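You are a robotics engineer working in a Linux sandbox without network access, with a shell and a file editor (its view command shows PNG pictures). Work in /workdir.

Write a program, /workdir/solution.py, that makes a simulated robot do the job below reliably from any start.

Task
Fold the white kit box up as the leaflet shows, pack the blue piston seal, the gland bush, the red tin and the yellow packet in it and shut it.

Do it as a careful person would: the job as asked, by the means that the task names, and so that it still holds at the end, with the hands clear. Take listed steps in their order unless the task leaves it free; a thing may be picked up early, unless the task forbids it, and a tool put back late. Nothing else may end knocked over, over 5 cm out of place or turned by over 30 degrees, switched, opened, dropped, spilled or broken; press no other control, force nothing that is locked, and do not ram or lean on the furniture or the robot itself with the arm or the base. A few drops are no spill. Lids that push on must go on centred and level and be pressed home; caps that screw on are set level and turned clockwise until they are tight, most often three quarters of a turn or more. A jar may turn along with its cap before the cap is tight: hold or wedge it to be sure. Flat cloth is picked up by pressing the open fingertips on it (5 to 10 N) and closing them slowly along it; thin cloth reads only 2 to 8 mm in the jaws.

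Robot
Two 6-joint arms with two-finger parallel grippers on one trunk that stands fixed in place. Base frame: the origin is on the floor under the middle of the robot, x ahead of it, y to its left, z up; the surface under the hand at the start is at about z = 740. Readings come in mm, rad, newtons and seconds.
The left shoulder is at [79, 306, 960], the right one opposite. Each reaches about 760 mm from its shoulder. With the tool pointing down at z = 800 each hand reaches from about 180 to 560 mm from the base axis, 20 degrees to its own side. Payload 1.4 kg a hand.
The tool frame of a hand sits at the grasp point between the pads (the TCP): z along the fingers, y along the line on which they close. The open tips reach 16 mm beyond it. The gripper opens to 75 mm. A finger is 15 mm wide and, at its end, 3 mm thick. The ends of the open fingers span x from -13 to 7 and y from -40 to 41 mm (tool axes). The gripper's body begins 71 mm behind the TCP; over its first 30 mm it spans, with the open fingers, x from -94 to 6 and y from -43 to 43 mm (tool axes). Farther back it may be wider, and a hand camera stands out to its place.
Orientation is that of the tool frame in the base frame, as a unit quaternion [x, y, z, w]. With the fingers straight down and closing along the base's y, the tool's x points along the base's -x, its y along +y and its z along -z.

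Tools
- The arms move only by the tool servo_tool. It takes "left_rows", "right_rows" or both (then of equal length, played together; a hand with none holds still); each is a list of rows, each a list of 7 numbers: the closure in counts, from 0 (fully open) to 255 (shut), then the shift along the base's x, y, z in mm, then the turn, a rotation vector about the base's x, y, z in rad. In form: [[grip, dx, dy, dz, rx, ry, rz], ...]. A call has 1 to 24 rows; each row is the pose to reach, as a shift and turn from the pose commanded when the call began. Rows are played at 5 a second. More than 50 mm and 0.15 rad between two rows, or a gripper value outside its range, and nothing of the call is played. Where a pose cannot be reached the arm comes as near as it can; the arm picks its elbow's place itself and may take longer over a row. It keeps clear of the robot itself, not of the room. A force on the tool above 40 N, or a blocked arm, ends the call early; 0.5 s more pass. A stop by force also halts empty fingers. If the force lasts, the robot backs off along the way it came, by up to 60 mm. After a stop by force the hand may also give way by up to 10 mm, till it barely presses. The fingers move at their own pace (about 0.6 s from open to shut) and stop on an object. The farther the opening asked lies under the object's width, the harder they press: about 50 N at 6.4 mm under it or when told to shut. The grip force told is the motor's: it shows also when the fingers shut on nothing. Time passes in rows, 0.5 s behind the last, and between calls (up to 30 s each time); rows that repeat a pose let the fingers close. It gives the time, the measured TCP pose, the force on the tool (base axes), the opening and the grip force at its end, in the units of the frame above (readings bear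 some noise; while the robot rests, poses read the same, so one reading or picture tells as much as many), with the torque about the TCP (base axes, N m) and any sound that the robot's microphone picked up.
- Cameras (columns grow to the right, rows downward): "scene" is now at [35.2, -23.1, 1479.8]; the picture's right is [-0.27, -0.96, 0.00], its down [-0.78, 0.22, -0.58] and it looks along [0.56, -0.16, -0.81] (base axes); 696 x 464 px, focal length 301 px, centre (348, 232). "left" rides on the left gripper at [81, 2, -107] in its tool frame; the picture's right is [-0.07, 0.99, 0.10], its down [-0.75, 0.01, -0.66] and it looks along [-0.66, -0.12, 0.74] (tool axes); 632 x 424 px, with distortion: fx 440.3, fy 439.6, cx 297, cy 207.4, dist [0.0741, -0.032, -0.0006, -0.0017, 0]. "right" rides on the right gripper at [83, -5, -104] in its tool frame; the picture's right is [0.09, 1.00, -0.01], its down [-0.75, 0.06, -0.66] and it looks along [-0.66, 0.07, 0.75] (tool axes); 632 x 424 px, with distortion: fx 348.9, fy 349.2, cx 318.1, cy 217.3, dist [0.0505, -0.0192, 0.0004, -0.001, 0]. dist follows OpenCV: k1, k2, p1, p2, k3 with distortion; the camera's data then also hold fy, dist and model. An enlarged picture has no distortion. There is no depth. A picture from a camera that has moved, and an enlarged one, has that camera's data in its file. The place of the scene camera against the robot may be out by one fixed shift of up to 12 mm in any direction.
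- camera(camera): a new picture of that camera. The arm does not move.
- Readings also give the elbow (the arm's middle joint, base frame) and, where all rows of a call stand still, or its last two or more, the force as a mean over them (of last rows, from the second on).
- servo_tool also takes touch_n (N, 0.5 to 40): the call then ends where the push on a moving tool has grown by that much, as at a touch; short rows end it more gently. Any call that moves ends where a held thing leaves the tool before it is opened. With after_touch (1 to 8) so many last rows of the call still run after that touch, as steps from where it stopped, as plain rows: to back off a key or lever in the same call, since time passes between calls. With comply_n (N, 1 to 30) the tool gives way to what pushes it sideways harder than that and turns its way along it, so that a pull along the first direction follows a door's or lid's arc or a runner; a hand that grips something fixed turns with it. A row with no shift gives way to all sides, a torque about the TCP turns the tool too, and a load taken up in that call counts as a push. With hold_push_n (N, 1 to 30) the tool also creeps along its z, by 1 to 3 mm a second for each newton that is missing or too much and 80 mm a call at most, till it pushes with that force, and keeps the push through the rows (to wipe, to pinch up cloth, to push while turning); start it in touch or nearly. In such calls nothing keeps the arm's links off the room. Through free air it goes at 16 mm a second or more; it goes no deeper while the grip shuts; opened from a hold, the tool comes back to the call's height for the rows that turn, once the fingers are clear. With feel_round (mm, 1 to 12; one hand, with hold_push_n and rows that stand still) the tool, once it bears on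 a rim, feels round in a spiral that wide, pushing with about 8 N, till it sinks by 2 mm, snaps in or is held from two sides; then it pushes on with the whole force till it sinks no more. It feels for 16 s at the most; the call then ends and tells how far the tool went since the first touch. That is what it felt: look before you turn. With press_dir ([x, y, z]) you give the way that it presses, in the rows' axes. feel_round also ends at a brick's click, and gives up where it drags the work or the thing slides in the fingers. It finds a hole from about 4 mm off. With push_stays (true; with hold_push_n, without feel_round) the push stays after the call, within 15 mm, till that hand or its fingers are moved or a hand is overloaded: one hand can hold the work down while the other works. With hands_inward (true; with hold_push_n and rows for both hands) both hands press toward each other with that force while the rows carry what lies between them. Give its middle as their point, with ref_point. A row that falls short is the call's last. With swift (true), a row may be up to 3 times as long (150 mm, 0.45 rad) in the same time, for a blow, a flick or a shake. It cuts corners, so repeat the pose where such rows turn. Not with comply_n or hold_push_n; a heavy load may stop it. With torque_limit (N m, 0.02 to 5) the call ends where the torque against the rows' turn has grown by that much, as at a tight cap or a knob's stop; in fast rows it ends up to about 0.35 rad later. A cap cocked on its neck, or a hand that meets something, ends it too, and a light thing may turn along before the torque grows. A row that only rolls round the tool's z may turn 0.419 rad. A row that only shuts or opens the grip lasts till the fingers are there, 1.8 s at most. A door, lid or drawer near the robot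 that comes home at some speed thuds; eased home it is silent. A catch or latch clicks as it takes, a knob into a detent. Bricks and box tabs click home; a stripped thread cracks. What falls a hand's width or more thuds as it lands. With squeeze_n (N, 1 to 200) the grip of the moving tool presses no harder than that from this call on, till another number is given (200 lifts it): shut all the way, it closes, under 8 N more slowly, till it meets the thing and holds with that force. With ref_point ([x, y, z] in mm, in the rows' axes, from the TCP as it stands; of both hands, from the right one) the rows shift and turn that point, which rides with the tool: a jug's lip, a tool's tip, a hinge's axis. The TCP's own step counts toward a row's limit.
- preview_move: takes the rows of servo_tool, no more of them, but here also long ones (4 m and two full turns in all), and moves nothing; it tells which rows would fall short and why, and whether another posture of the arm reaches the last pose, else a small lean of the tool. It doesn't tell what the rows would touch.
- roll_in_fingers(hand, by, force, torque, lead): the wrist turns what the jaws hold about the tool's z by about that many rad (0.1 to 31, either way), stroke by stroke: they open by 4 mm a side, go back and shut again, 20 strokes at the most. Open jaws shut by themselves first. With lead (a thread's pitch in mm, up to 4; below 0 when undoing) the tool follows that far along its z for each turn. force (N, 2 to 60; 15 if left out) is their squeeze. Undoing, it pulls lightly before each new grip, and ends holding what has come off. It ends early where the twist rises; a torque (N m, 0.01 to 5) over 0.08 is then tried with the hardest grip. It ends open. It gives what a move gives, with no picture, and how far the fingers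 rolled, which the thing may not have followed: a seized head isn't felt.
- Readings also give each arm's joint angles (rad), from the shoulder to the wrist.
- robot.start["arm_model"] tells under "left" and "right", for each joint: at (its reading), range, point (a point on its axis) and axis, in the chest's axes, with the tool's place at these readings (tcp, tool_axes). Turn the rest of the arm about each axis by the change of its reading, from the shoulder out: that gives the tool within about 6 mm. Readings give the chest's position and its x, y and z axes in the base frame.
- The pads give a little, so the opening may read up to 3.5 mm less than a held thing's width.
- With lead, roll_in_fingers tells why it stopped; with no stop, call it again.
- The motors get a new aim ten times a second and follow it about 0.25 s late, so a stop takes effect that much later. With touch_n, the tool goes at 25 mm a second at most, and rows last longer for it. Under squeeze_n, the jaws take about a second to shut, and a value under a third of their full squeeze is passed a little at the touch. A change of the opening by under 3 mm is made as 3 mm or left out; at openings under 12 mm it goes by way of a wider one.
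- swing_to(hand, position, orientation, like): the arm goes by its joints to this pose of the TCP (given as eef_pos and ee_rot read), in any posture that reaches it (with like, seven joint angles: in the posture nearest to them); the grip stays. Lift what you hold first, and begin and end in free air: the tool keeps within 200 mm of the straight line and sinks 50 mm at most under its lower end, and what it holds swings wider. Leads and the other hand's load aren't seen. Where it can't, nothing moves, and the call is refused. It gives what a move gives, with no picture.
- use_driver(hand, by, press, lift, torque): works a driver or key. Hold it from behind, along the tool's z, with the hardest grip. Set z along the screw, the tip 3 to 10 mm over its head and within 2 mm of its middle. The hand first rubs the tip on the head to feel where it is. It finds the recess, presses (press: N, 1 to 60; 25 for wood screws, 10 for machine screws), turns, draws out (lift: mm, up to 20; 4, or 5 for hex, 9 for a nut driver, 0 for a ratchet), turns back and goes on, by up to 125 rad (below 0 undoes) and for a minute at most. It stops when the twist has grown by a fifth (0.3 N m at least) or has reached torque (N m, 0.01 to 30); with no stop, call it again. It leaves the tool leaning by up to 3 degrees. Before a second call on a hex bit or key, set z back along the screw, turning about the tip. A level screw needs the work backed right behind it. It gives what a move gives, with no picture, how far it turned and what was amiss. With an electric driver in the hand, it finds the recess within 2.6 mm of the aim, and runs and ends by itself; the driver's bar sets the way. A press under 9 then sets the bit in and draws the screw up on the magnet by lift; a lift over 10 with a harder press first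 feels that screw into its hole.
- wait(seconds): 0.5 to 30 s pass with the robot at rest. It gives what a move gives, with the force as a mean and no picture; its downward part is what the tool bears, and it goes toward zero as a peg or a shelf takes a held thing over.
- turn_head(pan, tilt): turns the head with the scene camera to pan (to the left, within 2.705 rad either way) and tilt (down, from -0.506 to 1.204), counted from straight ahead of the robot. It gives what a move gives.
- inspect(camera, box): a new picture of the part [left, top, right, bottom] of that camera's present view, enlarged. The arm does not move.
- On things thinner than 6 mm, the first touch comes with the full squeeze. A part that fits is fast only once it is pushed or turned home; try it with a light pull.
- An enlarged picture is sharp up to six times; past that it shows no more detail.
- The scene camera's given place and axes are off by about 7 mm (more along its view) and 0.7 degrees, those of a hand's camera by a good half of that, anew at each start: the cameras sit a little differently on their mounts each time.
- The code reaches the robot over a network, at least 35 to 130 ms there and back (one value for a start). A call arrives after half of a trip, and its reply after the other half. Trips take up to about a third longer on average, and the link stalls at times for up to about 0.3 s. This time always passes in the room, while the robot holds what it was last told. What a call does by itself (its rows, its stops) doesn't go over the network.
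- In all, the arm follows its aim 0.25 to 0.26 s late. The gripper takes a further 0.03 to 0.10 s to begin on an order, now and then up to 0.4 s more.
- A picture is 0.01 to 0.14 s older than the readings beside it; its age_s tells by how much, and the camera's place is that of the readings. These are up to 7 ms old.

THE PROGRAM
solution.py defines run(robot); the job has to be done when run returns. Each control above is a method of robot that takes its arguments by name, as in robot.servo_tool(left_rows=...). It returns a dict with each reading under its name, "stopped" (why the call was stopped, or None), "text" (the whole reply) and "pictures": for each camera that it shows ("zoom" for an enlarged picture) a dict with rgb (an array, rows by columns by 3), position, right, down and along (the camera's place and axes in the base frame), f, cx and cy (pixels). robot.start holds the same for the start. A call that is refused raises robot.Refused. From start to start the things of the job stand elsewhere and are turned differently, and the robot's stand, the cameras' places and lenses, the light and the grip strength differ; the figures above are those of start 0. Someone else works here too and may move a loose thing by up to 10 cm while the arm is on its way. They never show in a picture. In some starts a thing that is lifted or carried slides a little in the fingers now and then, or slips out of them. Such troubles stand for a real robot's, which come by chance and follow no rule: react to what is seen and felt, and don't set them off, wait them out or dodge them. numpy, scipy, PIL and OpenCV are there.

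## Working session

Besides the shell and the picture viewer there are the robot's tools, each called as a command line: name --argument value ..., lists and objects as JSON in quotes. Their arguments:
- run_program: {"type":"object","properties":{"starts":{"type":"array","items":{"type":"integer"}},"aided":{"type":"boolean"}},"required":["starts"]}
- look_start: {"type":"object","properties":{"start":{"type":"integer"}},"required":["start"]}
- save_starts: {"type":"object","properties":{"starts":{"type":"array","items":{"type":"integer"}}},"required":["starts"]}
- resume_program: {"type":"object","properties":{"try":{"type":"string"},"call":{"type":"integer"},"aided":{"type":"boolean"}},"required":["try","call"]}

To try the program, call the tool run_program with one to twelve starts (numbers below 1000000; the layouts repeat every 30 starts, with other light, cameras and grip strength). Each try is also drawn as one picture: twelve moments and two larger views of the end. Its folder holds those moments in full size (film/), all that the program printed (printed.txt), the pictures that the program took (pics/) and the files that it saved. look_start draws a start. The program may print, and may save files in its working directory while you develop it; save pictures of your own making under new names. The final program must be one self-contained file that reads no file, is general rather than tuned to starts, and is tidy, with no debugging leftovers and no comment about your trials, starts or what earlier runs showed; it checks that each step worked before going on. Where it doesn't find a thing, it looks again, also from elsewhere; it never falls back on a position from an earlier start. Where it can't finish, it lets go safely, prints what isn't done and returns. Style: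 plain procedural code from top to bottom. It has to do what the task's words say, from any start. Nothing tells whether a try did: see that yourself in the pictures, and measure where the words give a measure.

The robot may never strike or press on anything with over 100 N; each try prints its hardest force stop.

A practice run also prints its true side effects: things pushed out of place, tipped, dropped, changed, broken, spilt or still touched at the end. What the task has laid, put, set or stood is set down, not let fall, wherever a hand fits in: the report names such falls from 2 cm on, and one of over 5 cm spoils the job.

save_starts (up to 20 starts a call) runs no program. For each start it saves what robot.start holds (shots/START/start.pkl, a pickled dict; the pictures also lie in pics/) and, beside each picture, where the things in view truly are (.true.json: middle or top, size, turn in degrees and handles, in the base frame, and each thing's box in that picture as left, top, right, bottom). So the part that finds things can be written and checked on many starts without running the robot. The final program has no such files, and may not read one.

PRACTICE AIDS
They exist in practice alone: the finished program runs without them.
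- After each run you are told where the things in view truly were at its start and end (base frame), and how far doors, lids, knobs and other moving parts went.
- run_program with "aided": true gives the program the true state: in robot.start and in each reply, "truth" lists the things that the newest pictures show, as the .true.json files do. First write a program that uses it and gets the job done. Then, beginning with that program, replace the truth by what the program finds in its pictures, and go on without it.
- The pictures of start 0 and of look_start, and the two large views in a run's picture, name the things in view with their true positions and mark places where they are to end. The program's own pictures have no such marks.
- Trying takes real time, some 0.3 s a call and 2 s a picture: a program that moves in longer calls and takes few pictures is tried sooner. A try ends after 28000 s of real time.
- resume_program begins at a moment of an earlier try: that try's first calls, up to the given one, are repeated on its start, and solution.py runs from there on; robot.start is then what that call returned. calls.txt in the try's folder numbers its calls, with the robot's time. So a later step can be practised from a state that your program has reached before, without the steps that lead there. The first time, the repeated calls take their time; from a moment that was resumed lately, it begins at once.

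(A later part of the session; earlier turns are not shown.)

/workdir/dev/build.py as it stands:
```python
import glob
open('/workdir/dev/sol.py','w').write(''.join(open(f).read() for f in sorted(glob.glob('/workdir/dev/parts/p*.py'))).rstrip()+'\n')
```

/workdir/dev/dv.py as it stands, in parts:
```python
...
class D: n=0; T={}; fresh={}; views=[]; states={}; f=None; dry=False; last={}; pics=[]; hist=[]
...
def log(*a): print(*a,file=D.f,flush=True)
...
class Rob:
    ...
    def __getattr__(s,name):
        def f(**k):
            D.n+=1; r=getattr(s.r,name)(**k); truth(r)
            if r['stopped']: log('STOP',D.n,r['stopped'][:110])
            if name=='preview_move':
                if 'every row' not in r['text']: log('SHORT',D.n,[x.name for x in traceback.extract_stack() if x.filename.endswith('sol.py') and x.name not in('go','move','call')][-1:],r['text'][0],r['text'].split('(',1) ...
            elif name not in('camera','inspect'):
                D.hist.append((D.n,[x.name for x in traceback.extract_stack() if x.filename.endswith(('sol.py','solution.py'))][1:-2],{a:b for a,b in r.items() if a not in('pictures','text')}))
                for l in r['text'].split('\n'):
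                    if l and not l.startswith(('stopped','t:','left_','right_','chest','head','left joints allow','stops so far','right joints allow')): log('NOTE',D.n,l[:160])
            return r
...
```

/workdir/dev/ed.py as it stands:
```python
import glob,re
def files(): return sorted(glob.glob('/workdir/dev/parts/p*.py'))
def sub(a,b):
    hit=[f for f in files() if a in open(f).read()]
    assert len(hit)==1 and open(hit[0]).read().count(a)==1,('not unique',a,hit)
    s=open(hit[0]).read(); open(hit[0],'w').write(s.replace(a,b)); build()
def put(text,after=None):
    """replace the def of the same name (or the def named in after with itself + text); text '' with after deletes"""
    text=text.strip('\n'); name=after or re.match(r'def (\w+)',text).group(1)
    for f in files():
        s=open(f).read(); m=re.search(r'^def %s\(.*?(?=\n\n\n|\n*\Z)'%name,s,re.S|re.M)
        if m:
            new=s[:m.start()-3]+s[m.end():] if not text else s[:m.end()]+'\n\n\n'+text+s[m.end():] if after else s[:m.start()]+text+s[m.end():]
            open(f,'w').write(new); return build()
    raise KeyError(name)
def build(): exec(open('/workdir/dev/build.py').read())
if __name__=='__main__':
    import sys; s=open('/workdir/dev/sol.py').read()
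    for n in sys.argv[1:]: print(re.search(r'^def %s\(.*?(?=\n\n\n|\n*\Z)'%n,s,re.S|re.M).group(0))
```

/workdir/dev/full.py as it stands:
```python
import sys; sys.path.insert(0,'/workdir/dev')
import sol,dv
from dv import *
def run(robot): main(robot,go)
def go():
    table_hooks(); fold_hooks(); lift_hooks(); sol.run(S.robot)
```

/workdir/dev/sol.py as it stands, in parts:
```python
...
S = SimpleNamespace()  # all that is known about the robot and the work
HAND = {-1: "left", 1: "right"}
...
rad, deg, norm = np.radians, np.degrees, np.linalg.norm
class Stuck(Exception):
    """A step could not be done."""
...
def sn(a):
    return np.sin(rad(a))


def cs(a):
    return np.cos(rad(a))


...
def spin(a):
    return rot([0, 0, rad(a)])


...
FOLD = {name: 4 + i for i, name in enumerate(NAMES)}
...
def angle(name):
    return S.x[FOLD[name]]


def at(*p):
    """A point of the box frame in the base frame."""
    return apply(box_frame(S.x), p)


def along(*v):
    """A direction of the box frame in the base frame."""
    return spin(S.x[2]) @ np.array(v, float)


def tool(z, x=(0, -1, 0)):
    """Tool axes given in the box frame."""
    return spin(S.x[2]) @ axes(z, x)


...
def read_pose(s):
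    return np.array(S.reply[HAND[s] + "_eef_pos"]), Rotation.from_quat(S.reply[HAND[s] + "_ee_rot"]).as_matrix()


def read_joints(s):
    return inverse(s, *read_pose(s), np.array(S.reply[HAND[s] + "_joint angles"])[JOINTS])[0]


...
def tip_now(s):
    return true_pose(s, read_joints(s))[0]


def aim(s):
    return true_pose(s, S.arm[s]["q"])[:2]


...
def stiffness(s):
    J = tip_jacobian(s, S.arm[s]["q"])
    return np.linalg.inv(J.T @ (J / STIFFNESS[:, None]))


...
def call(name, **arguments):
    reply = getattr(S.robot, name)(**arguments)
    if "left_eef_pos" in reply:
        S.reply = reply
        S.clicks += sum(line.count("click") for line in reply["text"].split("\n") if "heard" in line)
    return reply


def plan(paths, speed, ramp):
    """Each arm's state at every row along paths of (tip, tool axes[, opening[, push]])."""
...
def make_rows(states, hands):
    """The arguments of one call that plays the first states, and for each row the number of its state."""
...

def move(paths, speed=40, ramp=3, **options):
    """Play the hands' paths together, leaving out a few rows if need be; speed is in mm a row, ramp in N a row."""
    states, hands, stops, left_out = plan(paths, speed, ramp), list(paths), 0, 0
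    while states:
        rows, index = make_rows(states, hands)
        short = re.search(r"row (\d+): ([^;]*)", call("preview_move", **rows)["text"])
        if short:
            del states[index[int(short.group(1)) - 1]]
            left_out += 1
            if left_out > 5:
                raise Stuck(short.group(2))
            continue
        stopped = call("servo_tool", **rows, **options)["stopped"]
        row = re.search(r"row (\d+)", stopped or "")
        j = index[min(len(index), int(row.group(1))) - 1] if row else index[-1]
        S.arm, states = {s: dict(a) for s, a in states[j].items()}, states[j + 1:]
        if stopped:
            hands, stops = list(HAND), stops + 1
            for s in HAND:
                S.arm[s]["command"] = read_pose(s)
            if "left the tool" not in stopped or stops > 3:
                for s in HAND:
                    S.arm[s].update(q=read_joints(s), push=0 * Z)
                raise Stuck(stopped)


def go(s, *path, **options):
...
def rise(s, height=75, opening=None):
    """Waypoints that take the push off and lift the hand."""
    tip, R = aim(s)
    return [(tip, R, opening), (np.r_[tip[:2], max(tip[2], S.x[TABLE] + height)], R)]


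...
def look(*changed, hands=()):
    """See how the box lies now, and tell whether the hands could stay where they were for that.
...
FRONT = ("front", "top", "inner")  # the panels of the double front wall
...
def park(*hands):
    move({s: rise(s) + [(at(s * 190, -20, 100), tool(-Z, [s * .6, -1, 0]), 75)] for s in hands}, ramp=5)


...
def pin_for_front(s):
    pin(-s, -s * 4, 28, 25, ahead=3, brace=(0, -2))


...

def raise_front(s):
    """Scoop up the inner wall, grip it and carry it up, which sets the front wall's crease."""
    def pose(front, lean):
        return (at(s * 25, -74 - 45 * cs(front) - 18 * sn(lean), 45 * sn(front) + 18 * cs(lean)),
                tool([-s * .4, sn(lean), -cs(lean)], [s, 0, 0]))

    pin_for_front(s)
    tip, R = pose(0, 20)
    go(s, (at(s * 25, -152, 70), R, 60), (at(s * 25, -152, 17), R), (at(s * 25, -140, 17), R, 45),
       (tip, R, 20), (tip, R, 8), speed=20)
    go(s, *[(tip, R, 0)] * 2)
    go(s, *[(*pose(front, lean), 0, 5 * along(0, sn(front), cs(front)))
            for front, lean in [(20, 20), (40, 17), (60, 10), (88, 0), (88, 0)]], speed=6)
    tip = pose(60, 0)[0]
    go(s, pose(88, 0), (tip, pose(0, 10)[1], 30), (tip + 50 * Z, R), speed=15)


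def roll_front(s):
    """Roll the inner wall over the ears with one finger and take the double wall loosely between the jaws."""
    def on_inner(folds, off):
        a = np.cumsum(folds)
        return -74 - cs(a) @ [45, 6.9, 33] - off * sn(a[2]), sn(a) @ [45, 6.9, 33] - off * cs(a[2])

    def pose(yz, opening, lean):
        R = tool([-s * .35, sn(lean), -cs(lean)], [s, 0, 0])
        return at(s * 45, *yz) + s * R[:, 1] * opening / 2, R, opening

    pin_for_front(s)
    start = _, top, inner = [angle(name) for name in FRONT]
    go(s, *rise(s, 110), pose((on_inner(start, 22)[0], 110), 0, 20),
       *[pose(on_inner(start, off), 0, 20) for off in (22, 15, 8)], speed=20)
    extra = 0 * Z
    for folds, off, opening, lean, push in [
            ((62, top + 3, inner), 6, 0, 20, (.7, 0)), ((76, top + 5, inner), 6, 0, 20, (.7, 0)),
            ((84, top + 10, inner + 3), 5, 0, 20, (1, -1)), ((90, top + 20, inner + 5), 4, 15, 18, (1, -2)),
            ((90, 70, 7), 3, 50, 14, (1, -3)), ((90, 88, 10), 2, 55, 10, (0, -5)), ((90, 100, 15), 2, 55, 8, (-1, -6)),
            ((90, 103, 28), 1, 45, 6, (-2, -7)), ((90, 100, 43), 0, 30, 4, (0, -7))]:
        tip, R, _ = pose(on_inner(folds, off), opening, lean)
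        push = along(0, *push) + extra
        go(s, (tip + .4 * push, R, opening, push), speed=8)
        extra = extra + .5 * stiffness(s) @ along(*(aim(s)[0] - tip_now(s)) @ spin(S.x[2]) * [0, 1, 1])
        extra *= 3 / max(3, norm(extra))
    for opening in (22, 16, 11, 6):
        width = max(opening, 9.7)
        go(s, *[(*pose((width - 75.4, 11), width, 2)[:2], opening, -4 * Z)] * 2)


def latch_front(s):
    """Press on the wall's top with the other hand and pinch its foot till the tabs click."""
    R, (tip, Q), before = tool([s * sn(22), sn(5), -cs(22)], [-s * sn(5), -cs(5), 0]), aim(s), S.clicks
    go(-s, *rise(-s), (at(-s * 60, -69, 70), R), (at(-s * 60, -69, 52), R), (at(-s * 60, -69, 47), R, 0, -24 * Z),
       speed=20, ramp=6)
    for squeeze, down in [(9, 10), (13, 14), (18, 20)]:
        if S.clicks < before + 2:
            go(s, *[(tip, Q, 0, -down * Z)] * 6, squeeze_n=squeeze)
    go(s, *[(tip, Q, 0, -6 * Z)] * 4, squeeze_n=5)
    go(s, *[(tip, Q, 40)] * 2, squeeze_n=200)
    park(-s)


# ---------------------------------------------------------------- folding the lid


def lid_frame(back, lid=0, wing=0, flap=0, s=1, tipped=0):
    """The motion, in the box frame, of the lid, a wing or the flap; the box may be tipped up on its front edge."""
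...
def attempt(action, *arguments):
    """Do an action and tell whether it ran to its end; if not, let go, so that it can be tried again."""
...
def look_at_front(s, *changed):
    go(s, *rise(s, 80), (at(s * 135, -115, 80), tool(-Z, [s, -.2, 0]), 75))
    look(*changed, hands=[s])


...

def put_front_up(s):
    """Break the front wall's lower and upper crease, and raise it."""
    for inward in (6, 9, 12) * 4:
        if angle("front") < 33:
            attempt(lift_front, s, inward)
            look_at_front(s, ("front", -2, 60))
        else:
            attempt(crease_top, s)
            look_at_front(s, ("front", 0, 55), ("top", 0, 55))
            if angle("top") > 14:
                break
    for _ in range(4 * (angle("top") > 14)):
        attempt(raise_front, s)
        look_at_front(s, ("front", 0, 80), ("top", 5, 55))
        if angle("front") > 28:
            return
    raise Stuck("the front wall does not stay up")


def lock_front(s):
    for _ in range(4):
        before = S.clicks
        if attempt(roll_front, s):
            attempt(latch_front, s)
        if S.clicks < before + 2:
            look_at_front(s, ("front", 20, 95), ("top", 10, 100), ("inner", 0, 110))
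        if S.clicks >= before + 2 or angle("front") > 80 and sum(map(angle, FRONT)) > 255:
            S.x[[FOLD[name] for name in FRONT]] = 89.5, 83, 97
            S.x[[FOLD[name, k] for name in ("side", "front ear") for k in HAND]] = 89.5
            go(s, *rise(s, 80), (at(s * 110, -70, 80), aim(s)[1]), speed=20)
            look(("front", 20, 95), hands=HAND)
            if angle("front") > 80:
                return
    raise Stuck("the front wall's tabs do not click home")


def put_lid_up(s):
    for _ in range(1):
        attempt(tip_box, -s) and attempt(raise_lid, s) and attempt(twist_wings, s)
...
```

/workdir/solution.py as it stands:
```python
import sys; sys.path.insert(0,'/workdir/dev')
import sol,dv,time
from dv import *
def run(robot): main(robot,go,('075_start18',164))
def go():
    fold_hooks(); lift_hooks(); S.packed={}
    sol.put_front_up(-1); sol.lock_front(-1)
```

```bash
cd /workdir
python3 - <<'E'
import sys; sys.path.insert(0,'dev')
from ed import *
put('''
def move(paths, speed=40, ramp=3, **options):
    """Play the hands' paths together, leaving out a few rows if need be; speed is in mm a row, ramp in N a row."""
    states, hands, stops, left_out = plan(paths, speed, ramp), list(paths), 0, 0
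    while states:
        rows, index = make_rows(states, hands)
        short = re.search(r"row (\\d+): ([^;]*)", call("preview_move", **rows)["text"])
        if short:
            del states[index[int(short.group(1)) - 1]]
            left_out += 1
            if left_out > 5:
                raise Stuck(short.group(2))
            continue
        stopped = call("servo_tool", **rows, **options)["stopped"]
        row = re.search(r"row (\\d+)", stopped or "")
        j = index[min(len(index), int(row.group(1))) - 1] if row else index[-1]
        S.arm, states = {s: dict(a) for s, a in states[j].items()}, states[j + (not stopped):]
        if stopped:
            hands, stops, options = list(HAND), stops + 1, {}
            for s in HAND:
                S.arm[s]["command"] = read_pose(s)
            if "left the tool" not in stopped or stops > 3:
                for s in HAND:
                    S.arm[s].update(q=read_joints(s), push=0 * Z)
                raise Stuck(stopped)
''')
put('''
def put_front_up(s):
    """Break the front wall's lower and upper crease, in the order in which they give, and raise it."""
    for inward in (11, 12, 13, 12, 14, 15) * 3:
        if angle("top") > 14:
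            attempt(raise_front, s)
            look_at_front(s, ("front", 0, 80), ("top", 0, 55))
        else:
            attempt(crease_top, s) if angle("front") > 33 else attempt(lift_front, s, inward)
            look_at_front(s, ("front", -2, 55), ("top", -2, 55))
        if angle("top") > 14 and angle("front") > 28:
            return
    raise Stuck("the front wall does not stay up")
''')
put('''
def roll_front(s):
    """Roll the inner wall over the ears with one finger, till the double wall stands between the jaws."""
    def on_inner(folds, off):
        a = np.cumsum(folds)
        return -74 - cs(a) @ [45, 6.9, 33] - off * sn(a[2]), sn(a) @ [45, 6.9, 33] - off * cs(a[2])

    pin_for_front(s)
    start = _, top, inner = [angle(name) for name in FRONT]
    if sum(start) > 225:
        go(s, *rise(s, 90), *[at_front(s, (-50, z), 45, 4) for z in (90, 50, 11)], speed=15)
        return
    go(s, *rise(s, 110), at_front(s, (on_inner(start, 22)[0], 110), 0, 20),
       *[at_front(s, on_inner(start, off), 0, 20) for off in (22, 15, 8)], speed=20)
    extra = 0 * Z
    for folds, off, opening, lean, push in [
            ((62, top + 3, inner), 6, 0, 20, (.7, 0)), ((76, top + 5, inner), 6, 0, 20, (.7, 0)),
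            ((84, top + 10, inner + 3), 5, 0, 20, (1, -1)), ((90, top + 20, inner + 5), 4, 15, 18, (1, -2)),
            ((90, 70, 7), 3, 50, 14, (1, -3)), ((90, 88, 10), 2, 55, 10, (0, -5)), ((90, 100, 15), 2, 55, 8, (-1, -6)),
            ((90, 103, 28), 1, 45, 6, (-2, -7)), ((90, 100, 43), 0, 30, 4, (0, -7))]:
        tip, R, _ = at_front(s, on_inner(folds, off), opening, lean)
        push = along(0, *push) + extra
        go(s, (tip + .4 * push, R, opening, push), speed=8)
        extra = extra + .5 * stiffness(s) @ along(*(aim(s)[0] - tip_now(s)) @ spin(S.x[2]) * [0, 1, 1])
        extra *= 3 / max(3, norm(extra))
''')
put('''
def at_front(s, yz, opening, lean):
    """A waypoint with the jaws across the front wall and the inner fingertip at yz."""
    R = tool([-s * .35, sn(lean), -cs(lean)], [s, 0, 0])
    return at(s * 45, *yz) + s * R[:, 1] * opening / 2, R, opening
''',after='raise_front')
put('''
def latch_front(s):
    """Take the double wall loosely, press on its top with the other hand and pinch its foot till the tabs click."""
    before = S.clicks
    for opening in (22, 16, 11, 6):
        width = max(opening, 9.7)
        go(s, *[(*at_front(s, (width - 75.4, 11), width, 2)[:2], opening, -4 * Z)] * 2)
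    R, (tip, Q) = tool([s * sn(22), sn(5), -cs(22)], [-s * sn(5), -cs(5), 0]), aim(s)
    go(-s, *rise(-s), (at(-s * 60, -69, 70), R), (at(-s * 60, -69, 52), R), (at(-s * 60, -69, 47), R, 0, -24 * Z),
       speed=20, ramp=6)
    for squeeze, down in [(9, 10), (13, 14), (18, 20)]:
        if S.clicks < before + 2:
            go(s, *[(tip, Q, 0, -down * Z)] * 6, squeeze_n=squeeze)
    go(s, *[(tip, Q, 0, -6 * Z)] * 4, squeeze_n=5)
    go(s, *[(tip, Q, 40)] * 2, squeeze_n=200)
    park(-s)
''')
put('''
def lock_front(s):
    before = S.clicks
    for tries in range(6):
        if attempt(roll_front, s):
            attempt(latch_front, s)
        if S.clicks < before + 2:
            look_at_front(s, ("front", 20, 95), ("top", 10, 100), ("inner", 0, 110))
        if S.clicks >= before + 2 or tries > 1 and angle("front") > 80 and sum(map(angle, FRONT)) > 255:
            S.x[[FOLD[name] for name in FRONT]] = 89.5, 83, 97
            S.x[[FOLD[name, k] for name in ("side", "front ear") for k in HAND]] = 89.5
            go(s, *rise(s, 80), (at(s * 110, -70, 80), aim(s)[1]), speed=20)
            look(("front", 20, 95), hands=HAND)
            if angle("front") > 80:
                return
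            before = S.clicks
            look_at_front(s, ("front", 20, 95), ("top", 10, 100), ("inner", 0, 110))
    raise Stuck("the front wall's tabs do not click home")
''')
s=open('dev/dv.py').read()
s=s.replace("            if name=='preview_move':\n","            if 'left_eef_pos' not in r and 'heard' in r['text']: log('HEARD',D.n,name)\n            if name=='preview_move':\n")
open('dev/dv.py','w').write(s)
E
cp dev/full.py solution.py; python3 -c "
import sys; sys.path.insert(0,'dev'); import sol"
```

```text
(no output)
```

run_program --starts '[0,1,2,3,7,10,14,18,9,12]' --aided true

```text
start 0: the program ran to its end; ended at 1054 s after 1069 calls; force stops 0; side effects: none; picture: runs/083_start0/film.png
truly, at the start (base frame, mm): white kit box middle [483.0, -205.0, 741.0], turned 46.0 degrees; blue piston seal middle [273.0, -408.0, 748.0], turned 144.0 degrees; white kit box inside top [481.0, -204.0, 743.0], turned 46.0 degrees; gland bush middle [595.0, 189.0, 749.0], turned 157.0 degrees; red tin middle [376.0, 134.0, 749.0], turned -165.0 degrees; yellow packet middle [263.0, -309.0, 750.0], turned -35.0 degrees; white kit box left back ear middle [338.0, -216.0, 741.0], turned to 0.0 degrees (shut 90.0, open 0.0); white kit box left side middle [406.0, -283.0, 741.0], turned to 0.0 degrees (shut 90.0, open 0.0); white kit box left lid wing middle [277.0, -142.0, 741.0], turned to 0.0 degrees (shut 90.0, open 0.0); white kit box back wall middle [413.0, -137.0, 741.0], turned to -0.0 degrees (shut 90.0, open 0.0); white kit box lid middle [348.0, -73.0, 741.0], turned to 0.0 degrees (shut 90.0, open 0.0); white kit box left front ear middle [478.0, -352.0, 741.0], turned to -0.0 degrees (shut 90.0, open 0.0); white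 kit box lid flap middle [286.0, -13.0, 741.0], turned to 0.0 degrees (shut 90.0, open 0.0); white kit box front wall middle [552.0, -272.0, 741.0], turned to -0.0 degrees (shut 90.0, open 0.0); white kit box right back ear middle [490.0, -60.0, 741.0], turned to 0.0 degrees (shut 90.0, open 0.0); white kit box wall top middle [570.0, -290.0, 741.0], turned to -0.0 degrees (shut 90.0, open 0.0)
truly, at the end (base frame, mm): white kit box middle [358.0, -56.0, 782.0], turned -85.0 degrees; blue piston seal middle [273.0, -408.0, 748.0], turned 144.0 degrees; white kit box inside top [360.0, -55.0, 782.0], turned -85.0 degrees; gland bush middle [452.0, 271.0, 749.0], turned 164.0 degrees; red tin middle [349.0, 285.0, 749.0], turned -139.0 degrees; yellow packet middle [372.0, -423.0, 750.0], turned -22.0 degrees; white kit box right side middle [377.0, -141.0, 801.0], turned to 90.4 degrees (shut 90.0, open 0.0)
truly, parts that move: white kit box left back ear turns from 90 (shut) to 0 (open) degrees: 0 at the start, -78.5 to 172 on the way, 89.7 at the end; white kit box left side turns from 90 (shut) to 0 (open) degrees: 0 at the start, 0 to 160.9 on the way, 91.6 at the end; white kit box left lid wing turns from 90 (shut) to 0 (open) degrees: 0 at the start, -0.3 to 172 on the way, 97.2 at the end; white kit box back wall turns from 90 (shut) to 0 (open) degrees: -0 at the start, -1.2 to 87.6 on the way, 33.1 at the end; white kit box lid turns from 90 (shut) to 0 (open) degrees: 0 at the start, -0.4 to 8.9 on the way, 0 at the end; white kit box left front ear turns from 90 (shut) to 0 (open) degrees: -0 at the start, -78.6 to 172 on the way, 89.6 at the end; white kit box lid flap turns from 90 (shut) to 0 (open) degrees: 0 at the start, -0.9 to 116.7 on the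 way, 58.9 at the end; white kit box front wall turns from 90 (shut) to 0 (open) degrees: -0 at the start, -0 to 90.6 on the way, 89.4 at the end

start 1: the program ran to its end; ended at 755 s after 752 calls; force stops 0; side effects: none; picture: runs/083_start1/film.png
truly, at the start (base frame, mm): white kit box middle [375.0, 127.0, 735.0], turned -125.0 degrees; blue piston seal middle [511.0, -131.0, 742.0], turned 153.0 degrees; white kit box inside top [376.0, 126.0, 737.0], turned -125.0 degrees; gland bush middle [295.0, -61.0, 743.0], turned 22.0 degrees; red tin middle [409.0, 330.0, 743.0], turned -101.0 degrees; yellow packet middle [342.0, 415.0, 743.0], turned -92.0 degrees; white kit box left front ear middle [356.0, 273.0, 735.0], turned to -0.0 degrees (shut 90.0, open 0.0); white kit box inner wall middle [254.0, 212.0, 735.0], turned to 0.0 degrees (shut 90.0, open 0.0); white kit box wall top middle [275.0, 197.0, 735.0], turned to -0.0 degrees (shut 90.0, open 0.0); white kit box front wall middle [296.0, 182.0, 735.0], turned to -0.0 degrees (shut 90.0, open 0.0); white kit box left side middle [438.0, 216.0, 735.0], turned to 0.0 degrees (shut 90.0, open 0.0); white kit box right front ear middle [231.0, 94.0, 735.0], turned to -0.0 degrees (shut 90.0, open 0.0); white kit box left back ear middle [516.0, 161.0, 735.0], turned to 0.0 degrees (shut 90.0, open 0.0); white kit box right side middle [312.0, 37.0, 735.0], turned to 0.0 degrees (shut 90.0, open 0.0); white kit box back wall middle [454.0, 71.0, 735.0], turned to -0.0 degrees (shut 90.0, open 0.0); white kit box right lid wing middle [475.0, -64.0, 735.0], turned to 0.0 degrees (shut 90.0, open 0.0)
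truly, at the end (base frame, mm): white kit box middle [364.0, 0.0, 777.0], turned -89.0 degrees; blue piston seal middle [368.0, -312.0, 742.0], turned 131.0 degrees; gland bush middle [335.0, -216.0, 743.0], turned -24.0 degrees; red tin middle [409.0, 330.0, 743.0], turned -101.0 degrees; yellow packet middle [342.0, 415.0, 743.0], turned -92.0 degrees
truly, parts that move: white kit box left front ear turns from 90 (shut) to 0 (open) degrees: -0 at the start, -78.8 to 172 on the way, 89.6 at the end; white kit box inner wall turns from 90 (shut) to 0 (open) degrees: 0 at the start, -7.4 to 109.2 on the way, 94.2 at the end; white kit box wall top turns from 90 (shut) to 0 (open) degrees: -0 at the start, -0.1 to 98.1 on the way, 84.9 at the end; white kit box front wall turns from 90 (shut) to 0 (open) degrees: -0 at the start, -0 to 90.6 on the way, 89.4 at the end; white kit box left side turns from 90 (shut) to 0 (open) degrees: 0 at the start, 0 to 161 on the way, 91.2 at the end; white kit box right front ear turns from 90 (shut) to 0 (open) degrees: -0 at the start, -78.9 to 172 on the way, 89.6 at the end; white kit box left back ear turns from 90 (shut) to 0 (open) degrees: 0 at the start, -78.8 to 172 on the way, 89.3 at the end; white kit box right side turns from 90 (shut) to 0 (open) degrees: 0 at the start, 0 to 161.1 on the way, 91.1 at the end

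start 2: the program ran to its end; ended at 710 s after 731 calls; force stops 0; side effects: none; picture: runs/083_start2/film.png
truly, at the start (base frame, mm): white kit box middle [435.0, 24.0, 741.0], turned -105.0 degrees; blue piston seal middle [628.0, -249.0, 748.0], turned -105.0 degrees; white kit box inside top [437.0, 23.0, 742.0], turned -105.0 degrees; gland bush middle [371.0, 238.0, 749.0], turned -74.0 degrees; red tin middle [526.0, 227.0, 748.0], turned -72.0 degrees; yellow packet middle [407.0, -253.0, 748.0], turned -59.0 degrees; white kit box right side middle [406.0, -82.0, 741.0], turned to 0.0 degrees (shut 90.0, open 0.0); white kit box right front ear middle [311.0, -56.0, 741.0], turned to -0.0 degrees (shut 90.0, open 0.0); white kit box right back ear middle [499.0, -107.0, 741.0], turned to 0.0 degrees (shut 90.0, open 0.0); white kit box left front ear middle [368.0, 155.0, 741.0], turned to -0.0 degrees (shut 90.0, open 0.0); white kit box inner wall middle [292.0, 62.0, 741.0], turned to 0.0 degrees (shut 90.0, open 0.0); white kit box wall top middle [317.0, 56.0, 741.0], turned to -0.0 degrees (shut 90.0, open 0.0); white kit box front wall middle [342.0, 49.0, 741.0], turned to -0.0 degrees (shut 90.0, open 0.0); white kit box back wall middle [528.0, -2.0, 741.0], turned to -0.0 degrees (shut 90.0, open 0.0); white kit box right lid wing middle [594.0, -122.0, 741.0], turned to 0.0 degrees (shut 90.0, open 0.0); white kit box left side middle [464.0, 129.0, 741.0], turned to 0.0 degrees (shut 90.0, open 0.0)
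truly, at the end (base frame, mm): white kit box middle [368.0, -3.0, 783.0], turned -85.0 degrees; blue piston seal middle [628.0, -249.0, 748.0], turned -105.0 degrees; white kit box inside top [370.0, -2.0, 783.0], turned -85.0 degrees; gland bush middle [373.0, 334.0, 749.0], turned -72.0 degrees; red tin middle [526.0, 227.0, 748.0], turned -72.0 degrees; yellow packet middle [407.0, -253.0, 748.0], turned -59.0 degrees
truly, parts that move: white kit box right side turns from 90 (shut) to 0 (open) degrees: 0 at the start, 0 to 161.2 on the way, 90.2 at the end; white kit box right front ear turns from 90 (shut) to 0 (open) degrees: -0 at the start, -78.9 to 172 on the way, 89.6 at the end; white kit box right back ear turns from 90 (shut) to 0 (open) degrees: 0 at the start, -78.9 to 172 on the way, 89.3 at the end; white kit box left front ear turns from 90 (shut) to 0 (open) degrees: -0 at the start, -78.8 to 172 on the way, 89.6 at the end; white kit box inner wall turns from 90 (shut) to 0 (open) degrees: 0 at the start, -6.4 to 109.7 on the way, 92.3 at the end; white kit box wall top turns from 90 (shut) to 0 (open) degrees: -0 at the start, -0 to 97.8 on the way, 86.8 at the end; white kit box front wall turns from 90 (shut) to 0 (open) degrees: -0 at the start, -0 to 90.6 on the way, 89.4 at the end; white kit box back wall turns from 90 (shut) to 0 (open) degrees: -0 at the start, -1.1 to 90.5 on the way, 34.6 at the end

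start 3: the program ran to its end; ended at 917 s after 1013 calls; force stops 1, the hardest at 40 N; side effects: none; picture: runs/083_start3/film.png
truly, at the start (base frame, mm): white kit box middle [428.0, -78.0, 732.0], turned -111.0 degrees; blue piston seal middle [380.0, -400.0, 739.0], turned 100.0 degrees; white kit box inside top [429.0, -78.0, 733.0], turned -111.0 degrees; gland bush middle [646.0, 59.0, 740.0], turned -36.0 degrees; red tin middle [365.0, -248.0, 739.0], turned 91.0 degrees; yellow packet middle [439.0, 130.0, 739.0], turned -179.0 degrees; white kit box right front ear middle [296.0, -144.0, 732.0], turned to -0.0 degrees (shut 90.0, open 0.0); white kit box right side middle [388.0, -179.0, 732.0], turned to 0.0 degrees (shut 90.0, open 0.0); white kit box right back ear middle [478.0, -214.0, 732.0], turned to 0.0 degrees (shut 90.0, open 0.0); white kit box front wall middle [337.0, -43.0, 732.0], turned to -0.0 degrees (shut 90.0, open 0.0); white kit box wall top middle [313.0, -33.0, 732.0], turned to -0.0 degrees (shut 90.0, open 0.0); white kit box inner wall middle [289.0, -24.0, 732.0], turned to -0.0 degrees (shut 90.0, open 0.0); white kit box back wall middle [518.0, -112.0, 732.0], turned to -0.0 degrees (shut 90.0, open 0.0); white kit box right lid wing middle [570.0, -239.0, 732.0], turned to 0.0 degrees (shut 90.0, open 0.0); white kit box lid middle [603.0, -145.0, 732.0], turned to 0.0 degrees (shut 90.0, open 0.0); white kit box left front ear middle [374.0, 60.0, 732.0], turned to -0.0 degrees (shut 90.0, open 0.0)
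truly, at the end (base frame, mm): white kit box middle [350.0, -45.0, 732.0], turned -85.0 degrees; blue piston seal middle [386.0, -78.0, 742.0], turned 123.0 degrees; white kit box inside top [352.0, -45.0, 733.0], turned -85.0 degrees; gland bush middle [374.0, -5.0, 743.0], turned -11.0 degrees; red tin middle [321.0, -85.0, 742.0], turned 69.0 degrees; yellow packet middle [314.0, -11.0, 742.0], turned -175.0 degrees
truly, parts that move: white kit box right front ear turns from 90 (shut) to 0 (open) degrees: -0 at the start, -77.8 to 172 on the way, 89.6 at the end; white kit box right side turns from 90 (shut) to 0 (open) degrees: 0 at the start, 0 to 160.7 on the way, 89.9 at the end; white kit box right back ear turns from 90 (shut) to 0 (open) degrees: 0 at the start, -77.7 to 172 on the way, 88.8 at the end; white kit box front wall turns from 90 (shut) to 0 (open) degrees: -0 at the start, -0 to 90.6 on the way, 89.4 at the end; white kit box wall top turns from 90 (shut) to 0 (open) degrees: -0 at the start, -0 to 97.5 on the way, 89.6 at the end; white kit box inner wall turns from 90 (shut) to 0 (open) degrees: -0 at the start, -2.3 to 110.2 on the way, 89.5 at the end; white kit box back wall turns from 90 (shut) to 0 (open) degrees: -0 at the start, -1.1 to 90.5 on the way, 90.5 at the end; white kit box right lid wing turns from 90 (shut) to 0 (open) degrees: 0 at the start, 0 to 172 on the way, 93 at the end

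start 7: the program ran to its end; ended at 666 s after 902 calls; force stops 1, the hardest at 40 N; side effects: none; picture: runs/083_start7/film.png
truly, at the start (base frame, mm): white kit box middle [395.0, 98.0, 736.0], turned -67.0 degrees; blue piston seal middle [466.0, 350.0, 743.0], turned -120.0 degrees; white kit box inside top [396.0, 99.0, 738.0], turned -67.0 degrees; gland bush middle [522.0, -118.0, 744.0], turned 108.0 degrees; red tin middle [441.0, -296.0, 744.0], turned -18.0 degrees; yellow packet middle [288.0, 335.0, 743.0], turned -64.0 degrees; white kit box left back ear middle [441.0, 236.0, 736.0], turned to 0.0 degrees (shut 90.0, open 0.0); white kit box left side middle [352.0, 199.0, 736.0], turned to 0.0 degrees (shut 90.0, open 0.0); white kit box left lid wing middle [533.0, 263.0, 736.0], turned to 0.0 degrees (shut 90.0, open 0.0); white kit box right front ear middle [345.0, -41.0, 736.0], turned to -0.0 degrees (shut 90.0, open 0.0); white kit box left front ear middle [261.0, 160.0, 736.0], turned to -0.0 degrees (shut 90.0, open 0.0); white kit box inner wall middle [258.0, 41.0, 736.0], turned to 0.0 degrees (shut 90.0, open 0.0); white kit box back wall middle [484.0, 135.0, 736.0], turned to -0.0 degrees (shut 90.0, open 0.0); white kit box wall top middle [281.0, 51.0, 736.0], turned to -0.0 degrees (shut 90.0, open 0.0); white kit box front wall middle [305.0, 61.0, 736.0], turned to -0.0 degrees (shut 90.0, open 0.0); white kit box lid middle [568.0, 171.0, 736.0], turned to 0.0 degrees (shut 90.0, open 0.0)
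truly, at the end (base frame, mm): white kit box middle [451.0, 13.0, 736.0], turned -94.0 degrees; blue piston seal middle [466.0, 350.0, 743.0], turned -120.0 degrees; white kit box inside top [453.0, 13.0, 738.0], turned -94.0 degrees; gland bush middle [377.0, -231.0, 744.0], turned 99.0 degrees; red tin middle [441.0, -296.0, 744.0], turned -18.0 degrees; yellow packet middle [288.0, 335.0, 743.0], turned -64.0 degrees
truly, parts that move: white kit box left back ear turns from 90 (shut) to 0 (open) degrees: 0 at the start, -76.9 to 172 on the way, 88.8 at the end; white kit box left side turns from 90 (shut) to 0 (open) degrees: 0 at the start, 0 to 160.6 on the way, 81.1 at the end; white kit box left lid wing turns from 90 (shut) to 0 (open) degrees: 0 at the start, 0 to 0 on the way, 0 at the end; white kit box right front ear turns from 90 (shut) to 0 (open) degrees: -0 at the start, -78.5 to 172 on the way, 86.1 at the end; white kit box left front ear turns from 90 (shut) to 0 (open) degrees: -0 at the start, -76.9 to 172 on the way, 53.5 at the end; white kit box inner wall turns from 90 (shut) to 0 (open) degrees: 0 at the start, -0.1 to 135.6 on the way, 58.9 at the end; white kit box back wall turns from 90 (shut) to 0 (open) degrees: -0 at the start, -0.8 to 0.1 on the way, -0.1 at the end; white kit box wall top turns from 90 (shut) to 0 (open) degrees: -0 at the start, -3.1 to 69.9 on the way, 29.9 at the end

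start 10: the program ran to its end; ended at 571 s after 777 calls; force stops 0; side effects: none; picture: runs/083_start10/film.png
truly, at the start (base frame, mm): white kit box middle [329.0, 61.0, 735.0], turned -87.0 degrees; blue piston seal middle [423.0, 333.0, 743.0], turned 120.0 degrees; white kit box inside top [331.0, 61.0, 736.0], turned -87.0 degrees; gland bush middle [264.0, 235.0, 742.0], turned 155.0 degrees; red tin middle [439.0, -266.0, 743.0], turned 148.0 degrees; yellow packet middle [643.0, -187.0, 743.0], turned -12.0 degrees; white kit box left side middle [323.0, 170.0, 735.0], turned to 0.0 degrees (shut 90.0, open 0.0); white kit box left back ear middle [419.0, 175.0, 735.0], turned to 0.0 degrees (shut 90.0, open 0.0); white kit box right side middle [335.0, -48.0, 735.0], turned to 0.0 degrees (shut 90.0, open 0.0); white kit box left front ear middle [224.0, 165.0, 735.0], turned to -0.0 degrees (shut 90.0, open 0.0); white kit box right front ear middle [236.0, -53.0, 735.0], turned to -0.0 degrees (shut 90.0, open 0.0); white kit box back wall middle [426.0, 67.0, 735.0], turned to -0.0 degrees (shut 90.0, open 0.0); white kit box left lid wing middle [514.0, 171.0, 735.0], turned to 0.0 degrees (shut 90.0, open 0.0); white kit box right back ear middle [431.0, -42.0, 735.0], turned to 0.0 degrees (shut 90.0, open 0.0); white kit box front wall middle [232.0, 56.0, 735.0], turned to -0.0 degrees (shut 90.0, open 0.0); white kit box wall top middle [206.0, 55.0, 735.0], turned to -0.0 degrees (shut 90.0, open 0.0)
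truly, at the end (base frame, mm): white kit box middle [447.0, -4.0, 735.0], turned -96.0 degrees; blue piston seal middle [423.0, 333.0, 743.0], turned 120.0 degrees; white kit box inside top [448.0, -4.0, 736.0], turned -96.0 degrees; gland bush middle [264.0, 235.0, 742.0], turned 155.0 degrees; red tin middle [439.0, -266.0, 743.0], turned 148.0 degrees; yellow packet middle [365.0, -326.0, 743.0], turned -5.0 degrees
truly, parts that move: white kit box left side turns from 90 (shut) to 0 (open) degrees: 0 at the start, 0 to 161.1 on the way, 81.2 at the end; white kit box left back ear turns from 90 (shut) to 0 (open) degrees: 0 at the start, -78.9 to 172 on the way, 88.9 at the end; white kit box right side turns from 90 (shut) to 0 (open) degrees: 0 at the start, 0 to 160.7 on the way, 90 at the end; white kit box left front ear turns from 90 (shut) to 0 (open) degrees: -0 at the start, -78.9 to 172 on the way, 36.2 at the end; white kit box right front ear turns from 90 (shut) to 0 (open) degrees: -0 at the start, -77.6 to 172 on the way, 89.7 at the end; white kit box back wall turns from 90 (shut) to 0 (open) degrees: -0 at the start, -0.8 to 0.2 on the way, -0.1 at the end; white kit box left lid wing turns from 90 (shut) to 0 (open) degrees: 0 at the start, 0 to 0 on the way, 0 at the end; white kit box right back ear turns from 90 (shut) to 0 (open) degrees: 0 at the start, -77.6 to 172 on the way, 88.9 at the end

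start 14: the program ran to its end; ended at 927 s after 1043 calls; force stops 0; side effects: none; picture: runs/083_start14/film.png
truly, at the start (base frame, mm): white kit box middle [331.0, 111.0, 741.0], turned -123.0 degrees; blue piston seal middle [339.0, -203.0, 749.0], turned 74.0 degrees; white kit box inside top [332.0, 110.0, 743.0], turned -123.0 degrees; gland bush middle [321.0, 300.0, 749.0], turned 29.0 degrees; red tin middle [272.0, -127.0, 749.0], turned 7.0 degrees; yellow packet middle [195.0, 356.0, 750.0], turned -120.0 degrees; white kit box right side middle [271.0, 19.0, 741.0], turned to 0.0 degrees (shut 90.0, open 0.0); white kit box right back ear middle [352.0, -33.0, 741.0], turned to 0.0 degrees (shut 90.0, open 0.0); white kit box right front ear middle [188.0, 73.0, 741.0], turned to -0.0 degrees (shut 90.0, open 0.0); white kit box back wall middle [412.0, 58.0, 742.0], turned to 0.0 degrees (shut 90.0, open 0.0); white kit box right lid wing middle [437.0, -76.0, 741.0], turned to 0.0 degrees (shut 90.0, open 0.0); white kit box front wall middle [249.0, 164.0, 741.0], turned to 0.0 degrees (shut 90.0, open 0.0); white kit box left front ear middle [306.0, 256.0, 741.0], turned to -0.0 degrees (shut 90.0, open 0.0); white kit box wall top middle [228.0, 178.0, 741.0], turned to 0.0 degrees (shut 90.0, open 0.0); white kit box lid middle [489.0, 9.0, 741.0], turned to -0.0 degrees (shut 90.0, open 0.0); white kit box inner wall middle [206.0, 191.0, 741.0], turned to 0.0 degrees (shut 90.0, open 0.0)
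truly, at the end (base frame, mm): white kit box middle [338.0, -8.0, 741.0], turned -89.0 degrees; white kit box inside top [339.0, -8.0, 743.0], turned -89.0 degrees; yellow packet middle [195.0, 356.0, 750.0], turned -120.0 degrees; leaflet middle [608.0, 467.0, 873.0], turned -84.0 degrees
truly, parts that move: white kit box right side turns from 90 (shut) to 0 (open) degrees: 0 at the start, 0 to 161 on the way, 90.1 at the end; white kit box right back ear turns from 90 (shut) to 0 (open) degrees: 0 at the start, -78.4 to 172 on the way, 89.4 at the end; white kit box right front ear turns from 90 (shut) to 0 (open) degrees: -0 at the start, -78.4 to 172 on the way, 89.6 at the end; white kit box back wall turns from 90 (shut) to 0 (open) degrees: 0 at the start, -0.7 to 90.5 on the way, 87.5 at the end; white kit box right lid wing turns from 90 (shut) to 0 (open) degrees: 0 at the start, 0 to 172 on the way, 92.5 at the end; white kit box front wall turns from 90 (shut) to 0 (open) degrees: 0 at the start, 0 to 90.6 on the way, 89.3 at the end; white kit box left front ear turns from 90 (shut) to 0 (open) degrees: -0 at the start, -78.1 to 172 on the way, 89.6 at the end; white kit box wall top turns from 90 (shut) to 0 (open) degrees: 0 at the start, 0 to 97.6 on the way, 88 at the end

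start 18: the program ran to its end; ended at 887 s after 973 calls; force stops 0; side effects: none; picture: runs/083_start18/film.png
truly, at the start (base frame, mm): white kit box middle [430.0, -151.0, 745.0], turned -111.0 degrees; blue piston seal middle [495.0, 230.0, 751.0], turned 166.0 degrees; white kit box inside top [432.0, -151.0, 746.0], turned -111.0 degrees; gland bush middle [384.0, -326.0, 752.0], turned -167.0 degrees; red tin middle [427.0, -393.0, 752.0], turned -58.0 degrees; yellow packet middle [304.0, 177.0, 752.0], turned 83.0 degrees; white kit box right front ear middle [298.0, -216.0, 745.0], turned to -0.0 degrees (shut 90.0, open 0.0); white kit box right side middle [391.0, -252.0, 745.0], turned to 0.0 degrees (shut 90.0, open 0.0); white kit box left front ear middle [377.0, -13.0, 745.0], turned to -0.0 degrees (shut 90.0, open 0.0); white kit box front wall middle [340.0, -115.0, 745.0], turned to -0.0 degrees (shut 90.0, open 0.0); white kit box wall top middle [316.0, -106.0, 745.0], turned to -0.0 degrees (shut 90.0, open 0.0); white kit box right back ear middle [480.0, -287.0, 745.0], turned to 0.0 degrees (shut 90.0, open 0.0); white kit box inner wall middle [292.0, -97.0, 745.0], turned to 0.0 degrees (shut 90.0, open 0.0); white kit box back wall middle [521.0, -186.0, 745.0], turned to -0.0 degrees (shut 90.0, open 0.0); white kit box left side middle [470.0, -49.0, 745.0], turned to 0.0 degrees (shut 90.0, open 0.0); white kit box right lid wing middle [573.0, -312.0, 745.0], turned to 0.0 degrees (shut 90.0, open 0.0)
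truly, at the end (base frame, mm): white kit box middle [334.0, -61.0, 745.0], turned -88.0 degrees; white kit box inside top [336.0, -61.0, 746.0], turned -88.0 degrees; white kit box right side middle [336.0, -148.0, 767.0], turned to 90.0 degrees (shut 90.0, open 0.0)
truly, parts that move: white kit box right front ear turns from 90 (shut) to 0 (open) degrees: -0 at the start, -78.9 to 172 on the way, 89.6 at the end; white kit box right side turns from 90 (shut) to 0 (open) degrees: 0 at the start, 0 to 161.2 on the way, 90 at the end; white kit box left front ear turns from 90 (shut) to 0 (open) degrees: -0 at the start, -78.1 to 172 on the way, 89.6 at the end; white kit box front wall turns from 90 (shut) to 0 (open) degrees: -0 at the start, -0 to 90.6 on the way, 89.4 at the end; white kit box wall top turns from 90 (shut) to 0 (open) degrees: -0 at the start, -0 to 98.3 on the way, 84.3 at the end; white kit box right back ear turns from 90 (shut) to 0 (open) degrees: 0 at the start, -78.9 to 172 on the way, 89.4 at the end; white kit box inner wall turns from 90 (shut) to 0 (open) degrees: 0 at the start, -4.4 to 109.4 on the way, 94.7 at the end; white kit box back wall turns from 90 (shut) to 0 (open) degrees: -0 at the start, -1.1 to 90.5 on the way, 88.3 at the end

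start 9: the program ran to its end; ended at 762 s after 833 calls; force stops 0; side effects: none; picture: runs/083_start9/film.png
truly, at the start (base frame, mm): white kit box middle [419.0, 44.0, 732.0], turned -111.0 degrees; blue piston seal middle [437.0, 294.0, 738.0], turned 130.0 degrees; white kit box inside top [421.0, 44.0, 733.0], turned -111.0 degrees; gland bush middle [467.0, 411.0, 739.0], turned -11.0 degrees; red tin middle [279.0, -161.0, 739.0], turned -141.0 degrees; yellow packet middle [423.0, -193.0, 740.0], turned -115.0 degrees; white kit box right front ear middle [287.0, -21.0, 732.0], turned to -0.0 degrees (shut 90.0, open 0.0); white kit box right side middle [379.0, -57.0, 732.0], turned to 0.0 degrees (shut 90.0, open 0.0); white kit box front wall middle [329.0, 80.0, 732.0], turned to -0.0 degrees (shut 90.0, open 0.0); white kit box wall top middle [305.0, 89.0, 732.0], turned to -0.0 degrees (shut 90.0, open 0.0); white kit box inner wall middle [281.0, 98.0, 732.0], turned to 0.0 degrees (shut 90.0, open 0.0); white kit box right back ear middle [469.0, -92.0, 732.0], turned to 0.0 degrees (shut 90.0, open 0.0); white kit box back wall middle [509.0, 9.0, 732.0], turned to -0.0 degrees (shut 90.0, open 0.0); white kit box left front ear middle [366.0, 182.0, 732.0], turned to -0.0 degrees (shut 90.0, open 0.0); white kit box left side middle [459.0, 146.0, 732.0], turned to 0.0 degrees (shut 90.0, open 0.0); white kit box right lid wing middle [561.0, -118.0, 732.0], turned to 0.0 degrees (shut 90.0, open 0.0)
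truly, at the end (base frame, mm): white kit box middle [336.0, 1.0, 732.0], turned -90.0 degrees; white kit box inside top [338.0, 1.0, 733.0], turned -90.0 degrees
truly, parts that move: white kit box right front ear turns from 90 (shut) to 0 (open) degrees: -0 at the start, -78.3 to 172 on the way, 89.6 at the end; white kit box right side turns from 90 (shut) to 0 (open) degrees: 0 at the start, 0 to 160.9 on the way, 89.9 at the end; white kit box front wall turns from 90 (shut) to 0 (open) degrees: -0 at the start, -0 to 90.6 on the way, 89.4 at the end; white kit box wall top turns from 90 (shut) to 0 (open) degrees: -0 at the start, -0 to 98 on the way, 84.3 at the end; white kit box inner wall turns from 90 (shut) to 0 (open) degrees: 0 at the start, -6.4 to 109.4 on the way, 94.8 at the end; white kit box right back ear turns from 90 (shut) to 0 (open) degrees: 0 at the start, -78.3 to 172 on the way, 89.4 at the end; white kit box back wall turns from 90 (shut) to 0 (open) degrees: -0 at the start, -1.1 to 90.5 on the way, 89.2 at the end; white kit box left front ear turns from 90 (shut) to 0 (open) degrees: -0 at the start, -77.8 to 172 on the way, 89.6 at the end

start 12: the program ran to its end; ended at 842 s after 906 calls; force stops 0; side effects: none; picture: runs/083_start12/film.png
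truly, at the start (base frame, mm): white kit box middle [499.0, -54.0, 737.0], turned -133.0 degrees; blue piston seal middle [356.0, 259.0, 744.0], turned 32.0 degrees; white kit box inside top [500.0, -56.0, 738.0], turned -133.0 degrees; gland bush middle [395.0, -311.0, 744.0], turned 101.0 degrees; red tin middle [392.0, -195.0, 744.0], turned -14.0 degrees; yellow packet middle [583.0, 235.0, 744.0], turned -151.0 degrees; white kit box right front ear middle [352.0, -67.0, 737.0], turned to -0.0 degrees (shut 90.0, open 0.0); white kit box inner wall middle [390.0, 46.0, 737.0], turned to 0.0 degrees (shut 90.0, open 0.0); white kit box right side middle [424.0, -135.0, 737.0], turned to 0.0 degrees (shut 90.0, open 0.0); white kit box wall top middle [409.0, 29.0, 737.0], turned to -0.0 degrees (shut 90.0, open 0.0); white kit box front wall middle [428.0, 11.0, 737.0], turned to -0.0 degrees (shut 90.0, open 0.0); white kit box left front ear middle [500.0, 93.0, 737.0], turned to -0.0 degrees (shut 90.0, open 0.0); white kit box right back ear middle [495.0, -200.0, 737.0], turned to 0.0 degrees (shut 90.0, open 0.0); white kit box back wall middle [570.0, -120.0, 737.0], turned to -0.0 degrees (shut 90.0, open 0.0); white kit box left side middle [573.0, 26.0, 737.0], turned to 0.0 degrees (shut 90.0, open 0.0); white kit box right lid wing middle [572.0, -257.0, 737.0], turned to 0.0 degrees (shut 90.0, open 0.0)
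truly, at the end (base frame, mm): white kit box middle [360.0, -21.0, 778.0], turned -86.0 degrees; blue piston seal middle [356.0, 259.0, 744.0], turned 32.0 degrees; white kit box inside top [362.0, -20.0, 778.0], turned -86.0 degrees; gland bush middle [350.0, -400.0, 744.0], turned 84.0 degrees; red tin middle [444.0, -402.0, 744.0], turned -50.0 degrees; yellow packet middle [583.0, 235.0, 744.0], turned -151.0 degrees
truly, parts that move: white kit box right front ear turns from 90 (shut) to 0 (open) degrees: -0 at the start, -78.5 to 172 on the way, 89.6 at the end; white kit box inner wall turns from 90 (shut) to 0 (open) degrees: 0 at the start, -1.5 to 109 on the way, 93.7 at the end; white kit box right side turns from 90 (shut) to 0 (open) degrees: 0 at the start, 0 to 160.9 on the way, 90.1 at the end; white kit box wall top turns from 90 (shut) to 0 (open) degrees: -0 at the start, -0 to 97.7 on the way, 85.3 at the end; white kit box front wall turns from 90 (shut) to 0 (open) degrees: -0 at the start, -0 to 90.6 on the way, 89.4 at the end; white kit box left front ear turns from 90 (shut) to 0 (open) degrees: -0 at the start, -78.9 to 172 on the way, 89.6 at the end; white kit box right back ear turns from 90 (shut) to 0 (open) degrees: 0 at the start, -78.5 to 172 on the way, 89.2 at the end; white kit box back wall turns from 90 (shut) to 0 (open) degrees: -0 at the start, -0.8 to 89.2 on the way, 34 at the end
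```

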